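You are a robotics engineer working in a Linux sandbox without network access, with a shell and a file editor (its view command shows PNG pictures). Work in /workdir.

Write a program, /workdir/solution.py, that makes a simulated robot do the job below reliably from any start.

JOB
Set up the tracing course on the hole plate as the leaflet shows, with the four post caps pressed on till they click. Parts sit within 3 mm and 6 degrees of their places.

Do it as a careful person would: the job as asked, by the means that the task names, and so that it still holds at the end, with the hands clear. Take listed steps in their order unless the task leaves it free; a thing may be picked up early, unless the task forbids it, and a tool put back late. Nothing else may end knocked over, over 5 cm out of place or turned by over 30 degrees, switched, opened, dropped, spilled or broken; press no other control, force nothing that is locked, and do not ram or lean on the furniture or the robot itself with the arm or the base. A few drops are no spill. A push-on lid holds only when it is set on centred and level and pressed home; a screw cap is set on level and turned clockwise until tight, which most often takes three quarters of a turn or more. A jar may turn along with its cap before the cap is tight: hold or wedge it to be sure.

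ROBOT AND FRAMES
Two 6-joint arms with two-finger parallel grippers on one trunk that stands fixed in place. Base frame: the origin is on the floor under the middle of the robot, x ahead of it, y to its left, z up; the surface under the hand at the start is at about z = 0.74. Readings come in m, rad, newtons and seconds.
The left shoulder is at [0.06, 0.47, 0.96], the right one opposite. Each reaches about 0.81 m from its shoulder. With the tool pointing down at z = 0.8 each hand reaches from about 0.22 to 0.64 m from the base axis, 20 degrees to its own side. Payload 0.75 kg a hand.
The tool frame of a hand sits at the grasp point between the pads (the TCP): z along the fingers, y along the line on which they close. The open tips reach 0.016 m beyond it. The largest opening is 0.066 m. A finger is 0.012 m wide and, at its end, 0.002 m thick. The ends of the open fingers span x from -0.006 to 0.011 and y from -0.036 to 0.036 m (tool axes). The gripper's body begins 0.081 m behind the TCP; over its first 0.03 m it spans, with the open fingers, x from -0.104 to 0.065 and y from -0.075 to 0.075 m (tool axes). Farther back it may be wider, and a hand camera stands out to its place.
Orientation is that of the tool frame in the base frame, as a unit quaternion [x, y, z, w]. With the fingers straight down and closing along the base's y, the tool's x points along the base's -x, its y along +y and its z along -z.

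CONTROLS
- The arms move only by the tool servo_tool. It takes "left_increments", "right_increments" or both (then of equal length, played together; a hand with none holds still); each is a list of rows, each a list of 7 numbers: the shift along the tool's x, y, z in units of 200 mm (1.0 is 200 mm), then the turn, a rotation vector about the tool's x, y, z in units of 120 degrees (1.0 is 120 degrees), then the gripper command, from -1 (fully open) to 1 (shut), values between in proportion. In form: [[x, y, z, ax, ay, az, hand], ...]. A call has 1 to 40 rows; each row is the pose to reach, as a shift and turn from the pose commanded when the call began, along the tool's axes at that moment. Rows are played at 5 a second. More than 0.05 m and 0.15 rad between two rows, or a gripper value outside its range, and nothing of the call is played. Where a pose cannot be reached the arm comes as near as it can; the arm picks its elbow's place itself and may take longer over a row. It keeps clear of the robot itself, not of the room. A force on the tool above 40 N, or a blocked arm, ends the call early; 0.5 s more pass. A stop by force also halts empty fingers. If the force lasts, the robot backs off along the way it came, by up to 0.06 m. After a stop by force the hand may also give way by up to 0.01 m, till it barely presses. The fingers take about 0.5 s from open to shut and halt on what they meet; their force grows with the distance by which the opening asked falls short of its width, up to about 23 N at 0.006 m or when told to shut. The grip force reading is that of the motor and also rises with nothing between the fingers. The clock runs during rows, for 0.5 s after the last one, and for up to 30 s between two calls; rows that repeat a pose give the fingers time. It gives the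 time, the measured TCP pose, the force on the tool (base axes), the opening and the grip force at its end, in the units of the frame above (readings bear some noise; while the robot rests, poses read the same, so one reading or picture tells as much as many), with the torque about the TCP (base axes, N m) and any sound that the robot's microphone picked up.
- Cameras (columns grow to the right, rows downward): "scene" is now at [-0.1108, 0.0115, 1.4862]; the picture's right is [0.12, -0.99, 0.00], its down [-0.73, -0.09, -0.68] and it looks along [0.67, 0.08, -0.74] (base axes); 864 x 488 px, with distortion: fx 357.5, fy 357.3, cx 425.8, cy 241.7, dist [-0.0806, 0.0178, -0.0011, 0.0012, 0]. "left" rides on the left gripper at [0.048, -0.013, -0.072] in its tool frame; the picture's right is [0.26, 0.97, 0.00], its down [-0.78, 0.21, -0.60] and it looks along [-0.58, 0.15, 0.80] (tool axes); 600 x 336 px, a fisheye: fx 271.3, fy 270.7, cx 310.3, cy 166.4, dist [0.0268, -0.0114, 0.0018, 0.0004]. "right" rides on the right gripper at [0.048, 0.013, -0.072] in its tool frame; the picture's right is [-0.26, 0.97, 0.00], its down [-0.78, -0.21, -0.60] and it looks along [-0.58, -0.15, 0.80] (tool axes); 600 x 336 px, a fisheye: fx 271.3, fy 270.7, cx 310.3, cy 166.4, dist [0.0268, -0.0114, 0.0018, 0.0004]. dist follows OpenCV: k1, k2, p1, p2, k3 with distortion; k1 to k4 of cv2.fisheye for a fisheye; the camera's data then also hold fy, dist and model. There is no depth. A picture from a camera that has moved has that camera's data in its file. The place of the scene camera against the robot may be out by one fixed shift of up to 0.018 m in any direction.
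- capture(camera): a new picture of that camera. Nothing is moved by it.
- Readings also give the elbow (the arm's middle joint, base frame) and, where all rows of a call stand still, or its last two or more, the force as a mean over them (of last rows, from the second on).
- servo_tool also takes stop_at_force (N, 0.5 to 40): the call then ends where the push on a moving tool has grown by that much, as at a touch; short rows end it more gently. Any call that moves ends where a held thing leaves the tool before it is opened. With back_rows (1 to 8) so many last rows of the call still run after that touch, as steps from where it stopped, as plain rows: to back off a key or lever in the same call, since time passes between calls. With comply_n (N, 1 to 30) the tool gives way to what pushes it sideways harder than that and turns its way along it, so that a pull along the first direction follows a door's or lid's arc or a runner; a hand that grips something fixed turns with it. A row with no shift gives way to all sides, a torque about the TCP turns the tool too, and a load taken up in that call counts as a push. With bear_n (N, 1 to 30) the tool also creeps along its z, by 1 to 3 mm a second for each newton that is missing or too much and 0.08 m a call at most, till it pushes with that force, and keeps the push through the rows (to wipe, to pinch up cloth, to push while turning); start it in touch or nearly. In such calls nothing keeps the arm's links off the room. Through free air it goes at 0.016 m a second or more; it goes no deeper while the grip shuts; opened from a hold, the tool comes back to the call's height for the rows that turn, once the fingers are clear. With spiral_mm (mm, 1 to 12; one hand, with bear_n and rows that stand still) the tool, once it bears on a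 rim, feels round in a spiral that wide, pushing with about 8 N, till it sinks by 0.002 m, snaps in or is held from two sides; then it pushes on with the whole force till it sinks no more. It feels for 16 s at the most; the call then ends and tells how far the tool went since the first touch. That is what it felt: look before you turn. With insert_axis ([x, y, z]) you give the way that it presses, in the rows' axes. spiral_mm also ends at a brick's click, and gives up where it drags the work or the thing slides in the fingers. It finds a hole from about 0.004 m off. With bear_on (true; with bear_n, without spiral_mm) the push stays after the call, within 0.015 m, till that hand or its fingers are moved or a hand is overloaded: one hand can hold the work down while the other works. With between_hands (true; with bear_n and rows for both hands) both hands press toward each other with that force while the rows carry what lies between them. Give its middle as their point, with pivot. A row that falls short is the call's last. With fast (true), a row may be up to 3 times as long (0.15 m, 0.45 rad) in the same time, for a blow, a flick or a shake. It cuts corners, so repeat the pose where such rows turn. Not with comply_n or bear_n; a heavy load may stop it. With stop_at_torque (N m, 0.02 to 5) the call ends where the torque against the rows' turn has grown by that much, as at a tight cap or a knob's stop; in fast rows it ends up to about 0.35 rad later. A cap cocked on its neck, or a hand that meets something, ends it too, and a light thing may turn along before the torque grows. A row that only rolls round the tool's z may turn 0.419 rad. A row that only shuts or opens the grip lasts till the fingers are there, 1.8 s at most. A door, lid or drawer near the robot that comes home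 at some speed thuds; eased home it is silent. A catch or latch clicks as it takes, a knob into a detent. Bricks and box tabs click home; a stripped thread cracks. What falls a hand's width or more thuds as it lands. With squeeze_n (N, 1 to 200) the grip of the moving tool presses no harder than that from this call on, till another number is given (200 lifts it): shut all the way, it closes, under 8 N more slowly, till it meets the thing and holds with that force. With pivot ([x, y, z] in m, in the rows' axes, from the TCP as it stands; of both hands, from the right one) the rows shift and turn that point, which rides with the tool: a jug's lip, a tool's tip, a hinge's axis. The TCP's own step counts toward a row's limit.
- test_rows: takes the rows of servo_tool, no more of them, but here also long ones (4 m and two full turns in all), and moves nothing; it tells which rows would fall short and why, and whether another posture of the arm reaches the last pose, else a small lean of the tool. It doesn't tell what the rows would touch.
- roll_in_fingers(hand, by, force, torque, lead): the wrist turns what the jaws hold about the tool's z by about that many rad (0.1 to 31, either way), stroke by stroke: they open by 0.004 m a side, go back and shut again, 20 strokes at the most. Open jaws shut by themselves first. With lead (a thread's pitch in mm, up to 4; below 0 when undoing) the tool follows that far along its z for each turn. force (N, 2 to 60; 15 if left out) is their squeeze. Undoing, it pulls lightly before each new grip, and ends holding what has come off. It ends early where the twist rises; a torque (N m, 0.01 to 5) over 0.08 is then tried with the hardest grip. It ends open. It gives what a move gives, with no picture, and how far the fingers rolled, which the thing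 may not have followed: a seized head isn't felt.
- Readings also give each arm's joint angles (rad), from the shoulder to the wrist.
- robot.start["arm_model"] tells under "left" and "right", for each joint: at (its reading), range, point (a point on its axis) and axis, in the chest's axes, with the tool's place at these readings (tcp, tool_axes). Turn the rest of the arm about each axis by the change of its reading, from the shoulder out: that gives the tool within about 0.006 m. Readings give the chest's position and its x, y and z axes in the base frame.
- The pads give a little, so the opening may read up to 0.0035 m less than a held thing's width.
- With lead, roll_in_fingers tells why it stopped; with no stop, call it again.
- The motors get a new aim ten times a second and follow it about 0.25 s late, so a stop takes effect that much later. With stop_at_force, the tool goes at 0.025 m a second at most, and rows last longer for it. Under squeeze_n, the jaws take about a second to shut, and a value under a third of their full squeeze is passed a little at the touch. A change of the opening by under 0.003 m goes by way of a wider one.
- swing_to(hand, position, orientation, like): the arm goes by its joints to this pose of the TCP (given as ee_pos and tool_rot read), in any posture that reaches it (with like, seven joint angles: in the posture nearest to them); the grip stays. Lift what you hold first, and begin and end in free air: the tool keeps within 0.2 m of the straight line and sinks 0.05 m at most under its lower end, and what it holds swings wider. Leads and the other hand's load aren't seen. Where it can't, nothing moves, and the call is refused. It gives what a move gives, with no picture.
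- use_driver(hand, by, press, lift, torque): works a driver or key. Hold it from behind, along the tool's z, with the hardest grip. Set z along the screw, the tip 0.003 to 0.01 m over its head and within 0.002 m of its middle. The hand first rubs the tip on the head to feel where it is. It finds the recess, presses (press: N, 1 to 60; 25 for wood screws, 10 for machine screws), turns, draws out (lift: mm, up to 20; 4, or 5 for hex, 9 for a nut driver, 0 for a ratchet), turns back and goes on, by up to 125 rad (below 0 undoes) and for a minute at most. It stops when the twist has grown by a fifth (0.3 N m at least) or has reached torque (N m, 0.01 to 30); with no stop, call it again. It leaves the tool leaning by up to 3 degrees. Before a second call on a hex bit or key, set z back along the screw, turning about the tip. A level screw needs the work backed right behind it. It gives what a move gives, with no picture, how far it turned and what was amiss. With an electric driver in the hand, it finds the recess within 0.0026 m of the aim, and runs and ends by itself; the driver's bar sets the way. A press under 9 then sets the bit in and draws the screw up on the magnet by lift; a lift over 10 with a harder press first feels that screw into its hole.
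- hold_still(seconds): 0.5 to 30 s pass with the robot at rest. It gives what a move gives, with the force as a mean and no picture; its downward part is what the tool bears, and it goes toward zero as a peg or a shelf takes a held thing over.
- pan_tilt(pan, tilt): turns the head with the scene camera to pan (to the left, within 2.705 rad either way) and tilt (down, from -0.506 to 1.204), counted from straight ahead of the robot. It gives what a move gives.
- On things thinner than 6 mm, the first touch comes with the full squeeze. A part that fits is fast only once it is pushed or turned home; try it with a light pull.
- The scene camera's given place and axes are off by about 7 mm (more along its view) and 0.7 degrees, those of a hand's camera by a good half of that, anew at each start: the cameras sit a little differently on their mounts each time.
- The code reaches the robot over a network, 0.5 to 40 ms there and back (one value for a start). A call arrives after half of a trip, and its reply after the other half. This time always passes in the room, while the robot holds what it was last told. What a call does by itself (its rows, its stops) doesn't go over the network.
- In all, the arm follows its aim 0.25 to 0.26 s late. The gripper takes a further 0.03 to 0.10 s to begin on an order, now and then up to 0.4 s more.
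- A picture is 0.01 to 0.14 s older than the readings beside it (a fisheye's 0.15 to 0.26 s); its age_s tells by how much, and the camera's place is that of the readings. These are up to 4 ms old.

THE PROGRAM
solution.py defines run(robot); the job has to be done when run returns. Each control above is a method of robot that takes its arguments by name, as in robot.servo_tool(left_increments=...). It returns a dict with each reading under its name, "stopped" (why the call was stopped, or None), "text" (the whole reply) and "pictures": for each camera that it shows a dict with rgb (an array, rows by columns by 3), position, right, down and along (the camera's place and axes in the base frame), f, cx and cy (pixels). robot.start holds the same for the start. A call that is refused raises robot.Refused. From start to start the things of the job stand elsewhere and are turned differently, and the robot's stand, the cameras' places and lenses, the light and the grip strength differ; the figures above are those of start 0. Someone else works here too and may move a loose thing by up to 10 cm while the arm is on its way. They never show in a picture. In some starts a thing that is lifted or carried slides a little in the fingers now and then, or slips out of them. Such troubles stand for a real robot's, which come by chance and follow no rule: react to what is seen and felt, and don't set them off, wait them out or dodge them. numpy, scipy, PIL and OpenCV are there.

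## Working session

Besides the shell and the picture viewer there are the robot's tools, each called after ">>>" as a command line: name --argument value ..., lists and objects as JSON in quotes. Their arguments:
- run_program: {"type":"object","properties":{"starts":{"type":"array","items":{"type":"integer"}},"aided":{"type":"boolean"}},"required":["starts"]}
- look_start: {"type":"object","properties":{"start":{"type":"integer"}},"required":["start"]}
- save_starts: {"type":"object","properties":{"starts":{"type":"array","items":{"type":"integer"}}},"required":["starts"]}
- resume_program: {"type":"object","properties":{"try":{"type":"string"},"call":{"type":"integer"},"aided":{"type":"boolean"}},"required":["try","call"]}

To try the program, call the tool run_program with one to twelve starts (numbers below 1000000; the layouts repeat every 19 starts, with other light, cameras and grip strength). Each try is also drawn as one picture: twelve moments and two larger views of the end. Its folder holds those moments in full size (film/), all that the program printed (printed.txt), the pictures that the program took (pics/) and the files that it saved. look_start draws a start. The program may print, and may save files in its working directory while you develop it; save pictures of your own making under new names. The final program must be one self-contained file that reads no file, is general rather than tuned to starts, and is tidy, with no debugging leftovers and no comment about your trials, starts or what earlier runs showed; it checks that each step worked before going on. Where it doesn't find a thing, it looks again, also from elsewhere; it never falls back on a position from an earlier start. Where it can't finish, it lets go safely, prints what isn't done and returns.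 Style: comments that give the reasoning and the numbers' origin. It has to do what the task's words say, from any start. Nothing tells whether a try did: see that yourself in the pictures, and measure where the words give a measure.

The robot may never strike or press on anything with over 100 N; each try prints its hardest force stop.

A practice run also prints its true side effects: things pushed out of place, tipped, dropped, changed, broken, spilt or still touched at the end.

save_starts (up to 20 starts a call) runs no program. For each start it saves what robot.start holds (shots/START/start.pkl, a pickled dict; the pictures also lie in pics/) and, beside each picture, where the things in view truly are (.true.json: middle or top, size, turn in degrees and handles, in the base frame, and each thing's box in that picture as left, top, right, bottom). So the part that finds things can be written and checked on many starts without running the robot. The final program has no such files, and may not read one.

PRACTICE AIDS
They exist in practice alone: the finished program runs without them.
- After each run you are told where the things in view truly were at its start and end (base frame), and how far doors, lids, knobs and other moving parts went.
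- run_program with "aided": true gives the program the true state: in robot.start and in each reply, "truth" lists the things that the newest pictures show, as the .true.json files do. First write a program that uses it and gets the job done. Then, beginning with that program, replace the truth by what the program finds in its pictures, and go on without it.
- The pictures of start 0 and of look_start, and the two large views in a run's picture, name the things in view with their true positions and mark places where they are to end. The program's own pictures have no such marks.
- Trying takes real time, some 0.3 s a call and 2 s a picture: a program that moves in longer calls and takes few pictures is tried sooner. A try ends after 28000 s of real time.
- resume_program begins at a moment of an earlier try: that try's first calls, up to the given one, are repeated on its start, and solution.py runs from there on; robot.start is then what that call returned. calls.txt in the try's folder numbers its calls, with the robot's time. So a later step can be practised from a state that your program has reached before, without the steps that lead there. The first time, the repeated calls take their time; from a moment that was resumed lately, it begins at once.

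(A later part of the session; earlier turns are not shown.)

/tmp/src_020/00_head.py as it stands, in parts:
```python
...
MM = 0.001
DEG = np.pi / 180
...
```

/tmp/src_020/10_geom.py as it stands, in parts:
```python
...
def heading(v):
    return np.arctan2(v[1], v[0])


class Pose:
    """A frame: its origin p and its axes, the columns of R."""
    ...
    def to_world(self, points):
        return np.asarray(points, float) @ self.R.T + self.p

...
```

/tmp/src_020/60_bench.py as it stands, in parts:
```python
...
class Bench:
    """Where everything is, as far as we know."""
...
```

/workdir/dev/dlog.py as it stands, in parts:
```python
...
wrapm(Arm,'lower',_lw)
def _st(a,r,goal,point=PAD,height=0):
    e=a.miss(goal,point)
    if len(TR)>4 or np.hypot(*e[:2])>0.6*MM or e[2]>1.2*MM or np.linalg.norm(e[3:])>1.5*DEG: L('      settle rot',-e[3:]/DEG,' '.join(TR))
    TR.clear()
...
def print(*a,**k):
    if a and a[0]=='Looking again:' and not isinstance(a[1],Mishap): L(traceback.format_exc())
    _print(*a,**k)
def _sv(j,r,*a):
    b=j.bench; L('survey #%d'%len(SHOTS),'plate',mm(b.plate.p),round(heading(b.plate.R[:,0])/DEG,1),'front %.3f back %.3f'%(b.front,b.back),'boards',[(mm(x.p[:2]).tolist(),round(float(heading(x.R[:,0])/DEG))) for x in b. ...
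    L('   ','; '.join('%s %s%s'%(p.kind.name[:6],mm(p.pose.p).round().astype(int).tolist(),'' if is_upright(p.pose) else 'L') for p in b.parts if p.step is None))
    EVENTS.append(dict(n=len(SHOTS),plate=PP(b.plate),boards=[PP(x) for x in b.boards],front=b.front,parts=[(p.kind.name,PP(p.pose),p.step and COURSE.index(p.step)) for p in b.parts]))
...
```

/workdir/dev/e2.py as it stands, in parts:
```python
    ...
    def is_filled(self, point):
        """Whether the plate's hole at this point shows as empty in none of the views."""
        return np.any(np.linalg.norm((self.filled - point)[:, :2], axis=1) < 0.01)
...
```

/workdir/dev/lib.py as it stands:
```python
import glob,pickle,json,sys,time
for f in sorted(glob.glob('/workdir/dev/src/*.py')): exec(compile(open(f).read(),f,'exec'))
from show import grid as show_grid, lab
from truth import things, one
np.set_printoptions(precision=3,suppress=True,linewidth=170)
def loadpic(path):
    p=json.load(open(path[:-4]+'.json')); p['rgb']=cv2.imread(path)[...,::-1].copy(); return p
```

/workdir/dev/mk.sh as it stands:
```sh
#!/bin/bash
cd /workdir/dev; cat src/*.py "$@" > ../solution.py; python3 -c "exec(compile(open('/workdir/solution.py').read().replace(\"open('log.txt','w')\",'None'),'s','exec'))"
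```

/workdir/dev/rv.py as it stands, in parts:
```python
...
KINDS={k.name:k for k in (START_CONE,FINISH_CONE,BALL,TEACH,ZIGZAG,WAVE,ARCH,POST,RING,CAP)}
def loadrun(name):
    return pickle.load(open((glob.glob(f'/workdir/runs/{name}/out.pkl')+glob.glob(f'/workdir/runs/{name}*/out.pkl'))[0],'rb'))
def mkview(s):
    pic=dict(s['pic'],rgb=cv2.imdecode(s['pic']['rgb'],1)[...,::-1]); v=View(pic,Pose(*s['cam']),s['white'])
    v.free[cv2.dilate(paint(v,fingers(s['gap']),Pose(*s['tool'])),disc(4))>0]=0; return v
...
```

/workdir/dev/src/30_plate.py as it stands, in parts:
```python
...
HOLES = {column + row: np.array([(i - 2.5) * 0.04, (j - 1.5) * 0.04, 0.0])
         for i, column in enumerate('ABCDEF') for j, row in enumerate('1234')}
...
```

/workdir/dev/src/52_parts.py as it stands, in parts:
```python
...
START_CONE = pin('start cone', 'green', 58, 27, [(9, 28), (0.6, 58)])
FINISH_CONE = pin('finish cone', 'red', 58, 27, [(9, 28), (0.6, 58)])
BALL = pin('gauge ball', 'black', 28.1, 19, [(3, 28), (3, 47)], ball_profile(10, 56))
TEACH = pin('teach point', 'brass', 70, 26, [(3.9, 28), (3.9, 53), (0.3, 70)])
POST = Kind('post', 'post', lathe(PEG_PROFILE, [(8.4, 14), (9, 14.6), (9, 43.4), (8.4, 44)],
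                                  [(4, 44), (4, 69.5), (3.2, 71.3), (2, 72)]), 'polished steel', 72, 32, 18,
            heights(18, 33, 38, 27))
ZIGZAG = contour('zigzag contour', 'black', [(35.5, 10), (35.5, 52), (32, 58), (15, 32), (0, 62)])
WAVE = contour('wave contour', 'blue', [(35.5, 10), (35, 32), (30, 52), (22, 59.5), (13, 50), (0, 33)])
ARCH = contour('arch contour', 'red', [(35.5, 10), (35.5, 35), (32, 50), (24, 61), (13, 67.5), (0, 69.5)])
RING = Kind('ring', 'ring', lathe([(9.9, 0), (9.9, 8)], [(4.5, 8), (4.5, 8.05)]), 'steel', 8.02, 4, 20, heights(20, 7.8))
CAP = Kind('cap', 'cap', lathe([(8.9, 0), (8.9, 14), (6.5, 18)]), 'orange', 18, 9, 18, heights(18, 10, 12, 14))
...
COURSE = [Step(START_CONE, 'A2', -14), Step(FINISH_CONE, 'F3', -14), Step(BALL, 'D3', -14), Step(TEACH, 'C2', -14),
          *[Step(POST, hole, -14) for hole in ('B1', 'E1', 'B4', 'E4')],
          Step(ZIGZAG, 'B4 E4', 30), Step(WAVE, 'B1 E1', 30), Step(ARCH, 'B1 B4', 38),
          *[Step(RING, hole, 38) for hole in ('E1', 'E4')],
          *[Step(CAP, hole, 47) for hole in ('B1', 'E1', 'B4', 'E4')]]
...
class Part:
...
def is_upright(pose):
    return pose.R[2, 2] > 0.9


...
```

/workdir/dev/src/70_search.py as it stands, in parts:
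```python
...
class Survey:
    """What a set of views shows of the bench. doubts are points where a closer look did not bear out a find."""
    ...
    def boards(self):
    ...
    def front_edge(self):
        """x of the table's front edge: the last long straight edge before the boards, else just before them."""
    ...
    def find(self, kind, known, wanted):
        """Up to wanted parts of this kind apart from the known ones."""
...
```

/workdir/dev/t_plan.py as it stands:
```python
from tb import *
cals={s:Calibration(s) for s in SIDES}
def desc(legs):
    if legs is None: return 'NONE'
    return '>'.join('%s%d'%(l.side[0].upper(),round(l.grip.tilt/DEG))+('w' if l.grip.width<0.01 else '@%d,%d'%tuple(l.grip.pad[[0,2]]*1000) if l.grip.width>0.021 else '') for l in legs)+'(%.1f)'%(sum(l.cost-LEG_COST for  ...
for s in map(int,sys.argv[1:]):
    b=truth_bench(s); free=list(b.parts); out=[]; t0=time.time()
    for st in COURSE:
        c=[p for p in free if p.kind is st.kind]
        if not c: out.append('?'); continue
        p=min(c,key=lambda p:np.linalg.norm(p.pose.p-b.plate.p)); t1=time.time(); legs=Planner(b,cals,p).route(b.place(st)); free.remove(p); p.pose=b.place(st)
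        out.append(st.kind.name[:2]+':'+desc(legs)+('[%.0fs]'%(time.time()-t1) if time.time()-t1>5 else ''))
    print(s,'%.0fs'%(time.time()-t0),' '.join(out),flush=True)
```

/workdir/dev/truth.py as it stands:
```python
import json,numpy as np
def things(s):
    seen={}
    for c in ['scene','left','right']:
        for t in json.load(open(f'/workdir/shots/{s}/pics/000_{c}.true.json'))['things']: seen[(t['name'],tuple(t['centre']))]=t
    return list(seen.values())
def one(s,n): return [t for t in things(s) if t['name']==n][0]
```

View /workdir/shots/7/pics/000_scene.png

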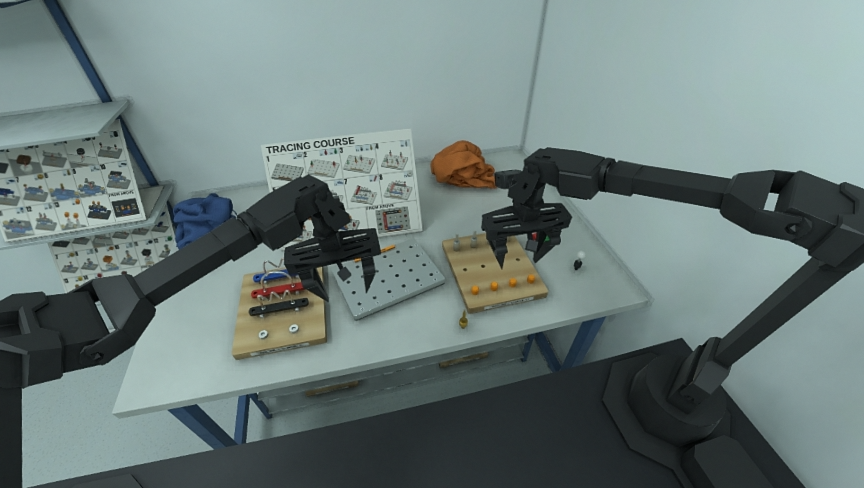

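```bash
cd /workdir/dev; export OMP_NUM_THREADS=1; (python3 t_plan.py 0 1 2 3 4 5 6 7 8 9 > /tmp/a.txt 2>&1 & python3 t_plan.py 10 11 12 13 14 15 16 17 18 > /tmp/b.txt 2>&1; wait); cat /tmp/a.txt /tmp/b.txt; python3 - <<'E'
import sys; sys.path.insert(0,'/workdir/dev')
from truth import *
for s in range(19):
    p=one(s,'hole plate'); print(s,np.round(p['centre'][:2],3),p['yaw'],end='; ')
E
```

```text
0 12s st:L20(0.0) fi:R40(0.8) ga:R45(0.8) te:R15(0.1) po:R15(0.1) po:R15(0.1) po:R20(0.2) po:R40(2.5) zi:L5@0,1(0.7) wa:L35@-10,1(1.7) ar:L5@-10,1(0.5) ri:L10>R15(0.9) ri:L10(0.1) ca:R10(0.1) ca:R20(0.3) ca:R10>L15(0.5) ca:R10>L10(0.4)
1 9s st:R15(0.0) fi:R20(0.0) ga:R-110>R48(4.7) te:R15(0.1) po:R15(0.1) po:R20(0.1) po:R20(0.1) po:R20(0.0) zi:L10@-10,1(0.8) wa:L15w>R30w(2.8) ar:L15@-10,1(0.5) ri:R45(2.3) ri:L20(1.3) ca:R10(0.1) ca:R5(0.1) ca:R-5(0.7) ca:R20(0.6)
2 19s st:R20>L20(0.7) fi:R20(0.1) ga:R30(0.1) te:R25(0.6) po:R25(0.2) po:R15(0.1) po:R15>L25(0.5) po:R20(0.0) zi:L50@-20,4(3.8)[6s] wa:L5@0,1(0.7) ar:L5@-10,1(0.5) ri:L15(0.3) ri:L10>R20(0.6) ca:R25(1.8) ca:R10(0.0) ca:R10>L-15(3.4) ca:R15(0.1)
3 8s st:R20(0.1) fi:R20(0.0) ga:R20(0.0) te:R15(0.1) po:R15(0.1) po:R15(0.1) po:R15(0.2) po:R20(0.0) zi:L40w(2.2) wa:L5@0,1(0.4) ar:L50w(2.9) ri:L5(0.1) ri:L20(0.3) ca:R-15(1.8) ca:R10(0.1) ca:R15(0.4) ca:R10(0.1)
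4 12s st:R15(0.0) fi:R-110>R48(4.7) ga:R20(0.2) te:R15(0.0) po:R15(0.1) po:R15(0.1) po:R20(0.2) po:R35(0.7) zi:L5@0,1(0.8) wa:L35@-10,1(1.7) ar:L5@-10,1(0.6) ri:L10>R10(0.5) ri:L20(0.7) ca:R10(0.1) ca:R15(0.1) ca:R10>L15(0.5) ca:R10>L20(0.5)
5 12s st:R48(1.1) fi:R15(0.1) ga:R15(0.1) te:R25(0.5) po:R15>L20(0.2) po:R20(0.2) po:R20(0.1) po:R20(0.0) zi:L10w>R15w(2.2) wa:L5@-10,4(0.8) ar:L40w(2.3) ri:L5(0.1) ri:L25(0.8) ca:R10>L15(1.0) ca:R20(0.3) ca:R20(1.3) ca:R10(0.1)
6 9s st:R20(0.1) fi:R15(0.0) ga:R20(0.1) te:R5(0.2) po:R15(0.1) po:R15(0.2) po:R20(0.1) po:R20(0.0) zi:L25w(1.2) wa:L35@-10,1(1.4) ar:L5w>R10w(2.1)[5s] ri:L20(0.2) ri:L10(0.1) ca:R-5(0.4) ca:R5(0.1) ca:R15(0.3) ca:R10(0.1)
7 43s ? fi:R60>R48(3.9) ga:R20(0.1) te:R35(0.8) po:R35(0.4) po:R20>L40(0.7) po:R20(0.1) po:R20(0.0) zi:L45w(2.2) wa:NONE[20s] ar:L5w>R25w(2.3)[9s] ri:L45(1.6) ri:L25(0.4) ca:R-30(5.1) ca:R10>L40(1.0) ca:R15(0.2) ca:R20(0.4)
8 28s st:R35(0.6) fi:R35(1.5) ga:R50(1.8) te:R20(0.1) po:R20(0.1) po:R15>L25(0.2) po:R15(0.1) po:R20(0.1) zi:L15w(1.2) wa:L10w>R50w(3.9)[11s] ar:L5w>R15w(2.2)[8s] ri:L25(0.7) ri:L10(0.2) ca:R20(1.8) ca:R10>L25(0.5) ca:R15(0.2) ca:R20(0.6)
9 16s st:L40(0.7) fi:R10(0.1) ga:R20(0.1) te:R25(0.3) po:R25(0.2) po:R15(0.1) po:R15>L25(0.5) po:R20(0.1) zi:L40@-10,1(2.1) wa:L5@0,1(0.8) ar:L5@-10,1(0.5) ri:L15(0.3) ri:L10>R25(0.8) ca:R30(1.9) ca:R10(0.0) ca:R10>L45(2.5)[5s] ca:R20(0.4)
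10 12s st:R50(1.8) fi:R15(0.1) ga:R20(0.0) te:R20(0.1) po:R35(0.9) po:R15(0.1) po:R15(0.1) po:R20(0.0) zi:L50w(3.9) wa:L5@0,1(0.9) ar:L20@-10,1(1.0) ri:L5(0.2) ri:L20(0.6) ca:R10>L20(0.8) ca:R15(0.1) ca:R15(0.8) ca:R10(0.1)
11 31s st:R20(0.1) fi:R20>L20(0.1) ga:L20(0.0) te:R25(0.4) po:R20(0.2) po:R15>L35(0.6) po:R15(0.1) po:R35(0.7) zi:L25w(1.4) wa:L5w>R40w(3.2)[18s] ar:L45w(2.2) ri:L45(2.0) ri:L5(0.2) ca:R35(1.8) ca:R10>L35(0.8) ca:R15(0.2) ca:R-35(2.0)
12 10s st:R20(0.1) fi:R40(0.9) ga:R20(0.2) te:R5(0.3) po:R15(0.1) po:R20(0.2) po:R15(0.1) po:R30(0.5) zi:L5@0,1(0.9) wa:L5w>R25w(2.4) ar:L5@-10,1(0.4) ri:L45(2.3) ri:L10(0.2) ca:R10(0.2) ca:R20(0.2) ca:R15(0.4) ca:R30(1.9)
13 10s st:R20(0.0) fi:R30(0.2) ga:R20(0.0) te:R10(0.2) po:R15(0.1) po:R15(0.1) po:R20(0.2) po:R20(0.0) zi:L45@-10,1(2.7) wa:L20@-10,1(1.1) ar:L20@-10,1(1.0) ri:R45(1.5) ri:L10>R5(0.5) ca:R10(0.3) ca:R10(0.0) ca:R-35(2.4) ca:R10(0.1)
14 7s st:R20(0.1) fi:R20(0.4) ga:R35(0.3) te:R25(0.2) po:R15(0.1) po:R20(0.1) po:R20(0.1) po:R20(0.1) zi:L15w(1.1) wa:L10w>R10w(2.2) ar:L45w(2.3) ri:L25(1.4) ri:L10(0.2) ca:R10(0.3) ca:R20(0.3) ca:R15(0.2) ca:R10(0.0)
15 17s st:R48(1.6) fi:R45(1.0) ga:L35(0.2) te:R20(0.0) po:R15(0.1) po:R20(0.2) po:R20(0.2) po:R20>L20(0.2) zi:L10@0,1(0.8) wa:L25w>R10w(2.5)[6s] ar:L15@-10,1(0.5) ri:L10>R20(1.3) ri:L20(0.4) ca:R10(0.1) ca:R20(0.2) ca:R10>L15(0.5) ca:R10>L20(0.5)
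16 30s st:R35(1.0) fi:R20(0.0) ga:R-90>L50(4.5) te:R15(0.0) po:R30(0.4) po:R15(0.1) po:R20(0.1) po:R20(0.0) zi:L5w>R10w(2.2)[10s] wa:L5w>R15w(2.2)[8s] ar:L45w(2.1) ri:L20(1.2) ri:L10>R10(0.4) ca:R-40(3.1) ca:R10(0.0) ca:R20(1.6) ca:R10(0.0)
17 25s st:L20(0.0) fi:R20(0.1) ga:R20(0.0) te:R10(0.2) po:R15(0.1) po:R15(0.1) po:R30(0.9) po:R20(0.0) zi:L5w>R25w(2.5)[15s] wa:L20@-10,1(1.1) ar:L20@-10,1(0.9) ri:R45(1.5) ri:L10>R10(0.5) ca:R10(0.4) ca:R10(0.0) ca:R-50(4.5)[6s] ca:R10(0.1)
18 18s st:R70>R-45(6.0) fi:R5(0.4) ga:R20(0.0) te:R20(0.4) po:R30(0.4) po:R25(0.3) po:R20(0.1) po:R20(0.0) zi:L40w(1.9) wa:L25@0,1(0.9) ar:L5w>R20w(2.2)[6s] ri:L10(0.1) ri:L20(0.3) ca:R-30(3.3) ca:R30(0.8) ca:R15(0.3) ca:R10(0.1)
0 [0.464 0.018] 0.0; 1 [ 0.437 -0.061] -7.0; 2 [0.481 0.005] -98.0; 3 [ 0.399 -0.055] 165.0; 4 [ 0.464 -0.009] -10.0; 5 [0.488 0.01 ] -178.0; 6 [ 0.393 -0.107] 97.0; 7 [ 0.572 -0.053] 105.0; 8 [ 0.505 -0.009] 88.0; 9 [0.491 0.02 ] -92.0; 10 [0.455 0.008] -173.0; 11 [0.529 0.002] 72.0; 12 [0.438 0.007] 31.0; 13 [ 0.448 -0.079] -87.0; 14 [ 0.442 -0.054] 72.0; 15 [0.491 0.   ] 1.0; 16 [ 0.506 -0.07 ] -152.0; 17 [ 0.49  -0.056] -97.0; 18 [ 0.499 -0.045] 145.0; 
```

```bash
cd /workdir/dev; cat > t_sv2.py <<'E'
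from rv import *
for name in sys.argv[1:]:
    name,_,ev=name.partition(':'); d=loadrun(name); e=d['events'][int(ev or 0)]; t0=time.time()
    views=[mkview(s) for s in d['shots'][e['n']-16:e['n']]]
    b=Bench(Pose(*e['plate'])); sv=Survey(views,b,[]); b.boards=sv.boards(); b.front=sv.front_edge()
    b.parts=[Part(KINDS[p[0]],Pose(*p[1])) for p in e['parts'] if p[2] is not None]; n0=len(b.parts)
    for kind in (ARCH,WAVE,ZIGZAG,START_CONE,FINISH_CONE,BALL,TEACH,CAP,RING,POST):
        lacking=sum(s.kind is kind for s in COURSE)-sum(p.kind is kind for p in b.parts)
        if lacking: b.parts+=sv.find(kind,b.parts,lacking)
    print(name,ev,'%.0fs'%(time.time()-t0),'front %.3f'%b.front,'filled',[k for k,h in HOLES.items() if sv.is_filled(b.plate.to_world(h))],len(b.parts),'; '.join('%s %s%s'%(p.kind.name[:4],(p.pose.p/MM).round().astype(int).tolist(),'' if is_upright(p.pose) else 'L%d'%(heading(p.pose.R[:,2])/DEG)) for p in b.parts[n0:] if p.kind.pegged),flush=True)
E
export OMP_NUM_THREADS=1; (python3 t_sv2.py 020_start1 020_start2:-3 020_start2:-4 020_start2:-1 014_start4 020_start0:-1 > /tmp/a.txt 2>&1 &  python3 t_sv2.py 020_start16 014_start18 020_start5 020_start6:-1 020_start16:-3 > /tmp/b.txt 2>&1; wait); cat /tmp/a.txt /tmp/b.txt; grep -E "^t=.*post|^survey" ../runs/020_start2/log.txt | cut -c1-130
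```

```text
020_start1  24s front 0.288 filled [] 17 star [325, -217, 740]; fini [532, -248, 739]; gaug [345, -322, 750]L-177; teac [654, -471, 740]; post [576, -454, 748]; post [571, -305, 749]; post [572, -355, 749]; post [574, -404, 748]
020_start2 -3 18s front 0.288 filled ['A2', 'C2', 'D3', 'F3'] 17 post [574, -299, 746]; post [575, -350, 747]; post [345, 301, 748]; post [482, -49, 771]L-118
020_start2 -4 11s front 0.288 filled ['A2', 'C2', 'D3', 'F1', 'F3'] 17 post [414, -83, 748]; post [574, -349, 746]; post [573, -249, 747]; post [573, -299, 747]
020_start2 -1 14s front 0.288 filled ['A2', 'C2', 'D3', 'F3'] 15 post [575, -300, 746]; post [575, -350, 747]; post [346, 306, 762]
014_start4  17s front 0.233 filled [] 17 star [292, -146, 739]; fini [300, -369, 750]L-176; gaug [513, -502, 739]; teac [440, -485, 739]; post [543, -298, 746]; post [542, -248, 747]; post [543, -348, 746]; post [541, -198, 748]
020_start0 -1 1s front 0.290 filled ['A2', 'B1', 'B4', 'C2', 'D2', 'D3', 'E1', 'E4', 'F3'] 17 
020_start16  19s front 0.290 filled [] 17 star [639, -385, 740]; fini [490, -525, 740]; gaug [341, -302, 749]L179; teac [304, -230, 740]; post [560, -412, 747]; post [561, -262, 748]; post [561, -312, 748]; post [560, -362, 747]
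014_start18  21s front 0.285 filled [] 17 star [325, -198, 751]L118; fini [623, -319, 739]; gaug [312, -89, 740]; teac [623, -232, 740]; post [560, -405, 747]; post [560, -305, 747]; post [560, -254, 748]; post [560, -355, 747]
020_start5  16s front 0.283 filled [] 17 star [534, -515, 740]; fini [396, -429, 739]; gaug [491, -160, 740]; teac [671, -320, 739]; post [559, -205, 747]; post [560, -254, 748]; post [560, -304, 747]; post [560, -355, 747]
020_start6 -1 1s front 0.245 filled ['A2', 'B1', 'B4', 'C2', 'C3', 'D3', 'E1', 'E4', 'F3'] 17 
020_start16 -3 4s front 0.288 filled ['A2', 'B1', 'B4', 'C2', 'D2', 'D3', 'E1', 'E4', 'F3'] 17 
survey #32 plate [485.3  10.1 762. ] -96.9 front 0.288 back 0.668 boards [([441.8, 272.4], 2), ([493.3, -275.2], 1)]
survey #64 plate [484.6  10.7 762. ] -97.1 front 0.288 back 0.667 boards [([441.7, 272.1], 2), ([493.5, -275.4], 1)]
survey #85 plate [484.3   9.9 762. ] -97.0 front 0.288 back 0.667 boards [([441.8, 271.7], 2), ([492.8, -275.2], 1)]
t=564 stage post right tilt 15 pad [ 0.  0. 33.] cost 0.1 from [ 572 -200  748] to [413 -82 748] q [ 25  49  66  11  53 -41] [48 3
t=445 post at B4 left tilt 20 pad [ 0.  0. 33.] cost 0.1 from [413 -82 748] to [552  62 748] q [57 63 39  0 58  0] [40 58 50 -1 52
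survey #119 plate [484.8   9.7 762. ] -96.9 front 0.288 back 0.620 boards [([442.2, 272.2], 2), ([493.3, -275.7], 1)]
t=663 post at B4 left tilt 20 pad [ 0.  0. 33.] cost 0.9 from [354 234 748] to [552  62 748] q [ 43  17 129 -27  17  47] [40 58 50
survey #136 plate [485.2  10.2 762. ] -97.0 front 0.288 back 0.620 boards [([442.1, 272.1], 2), ([493.4, -275.2], 1)]
t=760 stage post right tilt 15 pad [ 0.  0. 33.] cost 0.1 from [ 574 -251  748] to [414 -82 748] q [ 20  46  73  13  51 -47] [48 3
survey #157 plate [485.3  10.3 762. ] -97.0 front 0.288 back 0.764 boards [([441.9, 272.2], 2), ([493.1, -275.3], 1)]
t=883 stage post right tilt 30 pad [ 0.  0. 33.] cost 0.3 from [ 573 -249  748] to [414 -82 748] q [ 28  39  90 -31  27  53] [ 49 
survey #176 plate [484.7   9.7 762. ] -97.0 front 0.288 back 0.619 boards [([442.0, 271.5], 2), ([493.0, -275.5], 1)]
t=1016 stage post right tilt 0 pad [ 0.  0. 33.] cost 0.3 from [ 581 -247  748] to [413 -82 748] q [23 56 50  0 73 -7] [48 47 70  
t=1044 stage post right tilt 0 pad [ 0.  0. 33.] cost 0.3 from [ 589 -244  748] to [413 -82 748] q [ 23  59  45   0  76 -17] [48 4
survey #198 plate [484.9   9.7 762. ] -97.0 front 0.288 back 0.620 boards [([442.2, 272.0], 2), ([493.2, -275.5], 1)]
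t=1110 post at B4 left tilt 35 pad [ 0.  0. 38.] cost 1.0 from [354 233 748] to [552  62 748] q [ 56  30 110 -40  58 134] [ 36  50
survey #215 plate [485.3  10.3 762. ] -97.0 front 0.288 back 0.620 boards [([442.0, 272.7], 2), ([493.3, -275.4], 1)]
t=1216 post at B4 right tilt -45 pad [ 0.  0. 38.] cost 3.0 from [ 583 -247  748] to [552  62 748] q [ 38  51  73 -54  59 -71] [  
```

```bash
cd /workdir/dev; sed -i 's/def _st(a,r,goal,point=PAD,height=0):/def _st(a,r,goal,point,slack):/; s/if len(TR)>4 or np.hypot(\*e\[:2\])>0.6\*MM or e\[2\]>1.2\*MM or np.linalg.norm(e\[3:\])>1.5\*DEG:/if len(TR)>4 or np.hypot(*e[:2])>slack or e[2]>2*slack or np.linalg.norm(e[3:5])>1.5*DEG:/' dlog.py; python3 mock.py 3 0.3 2>&1 | tail -2; ./mk.sh dlog.py; python3 -c "import ast;ast.parse(open('/workdir/solution.py').read())"
```

```text
The course is set up.
calls 609 t 711.8000000000015
```

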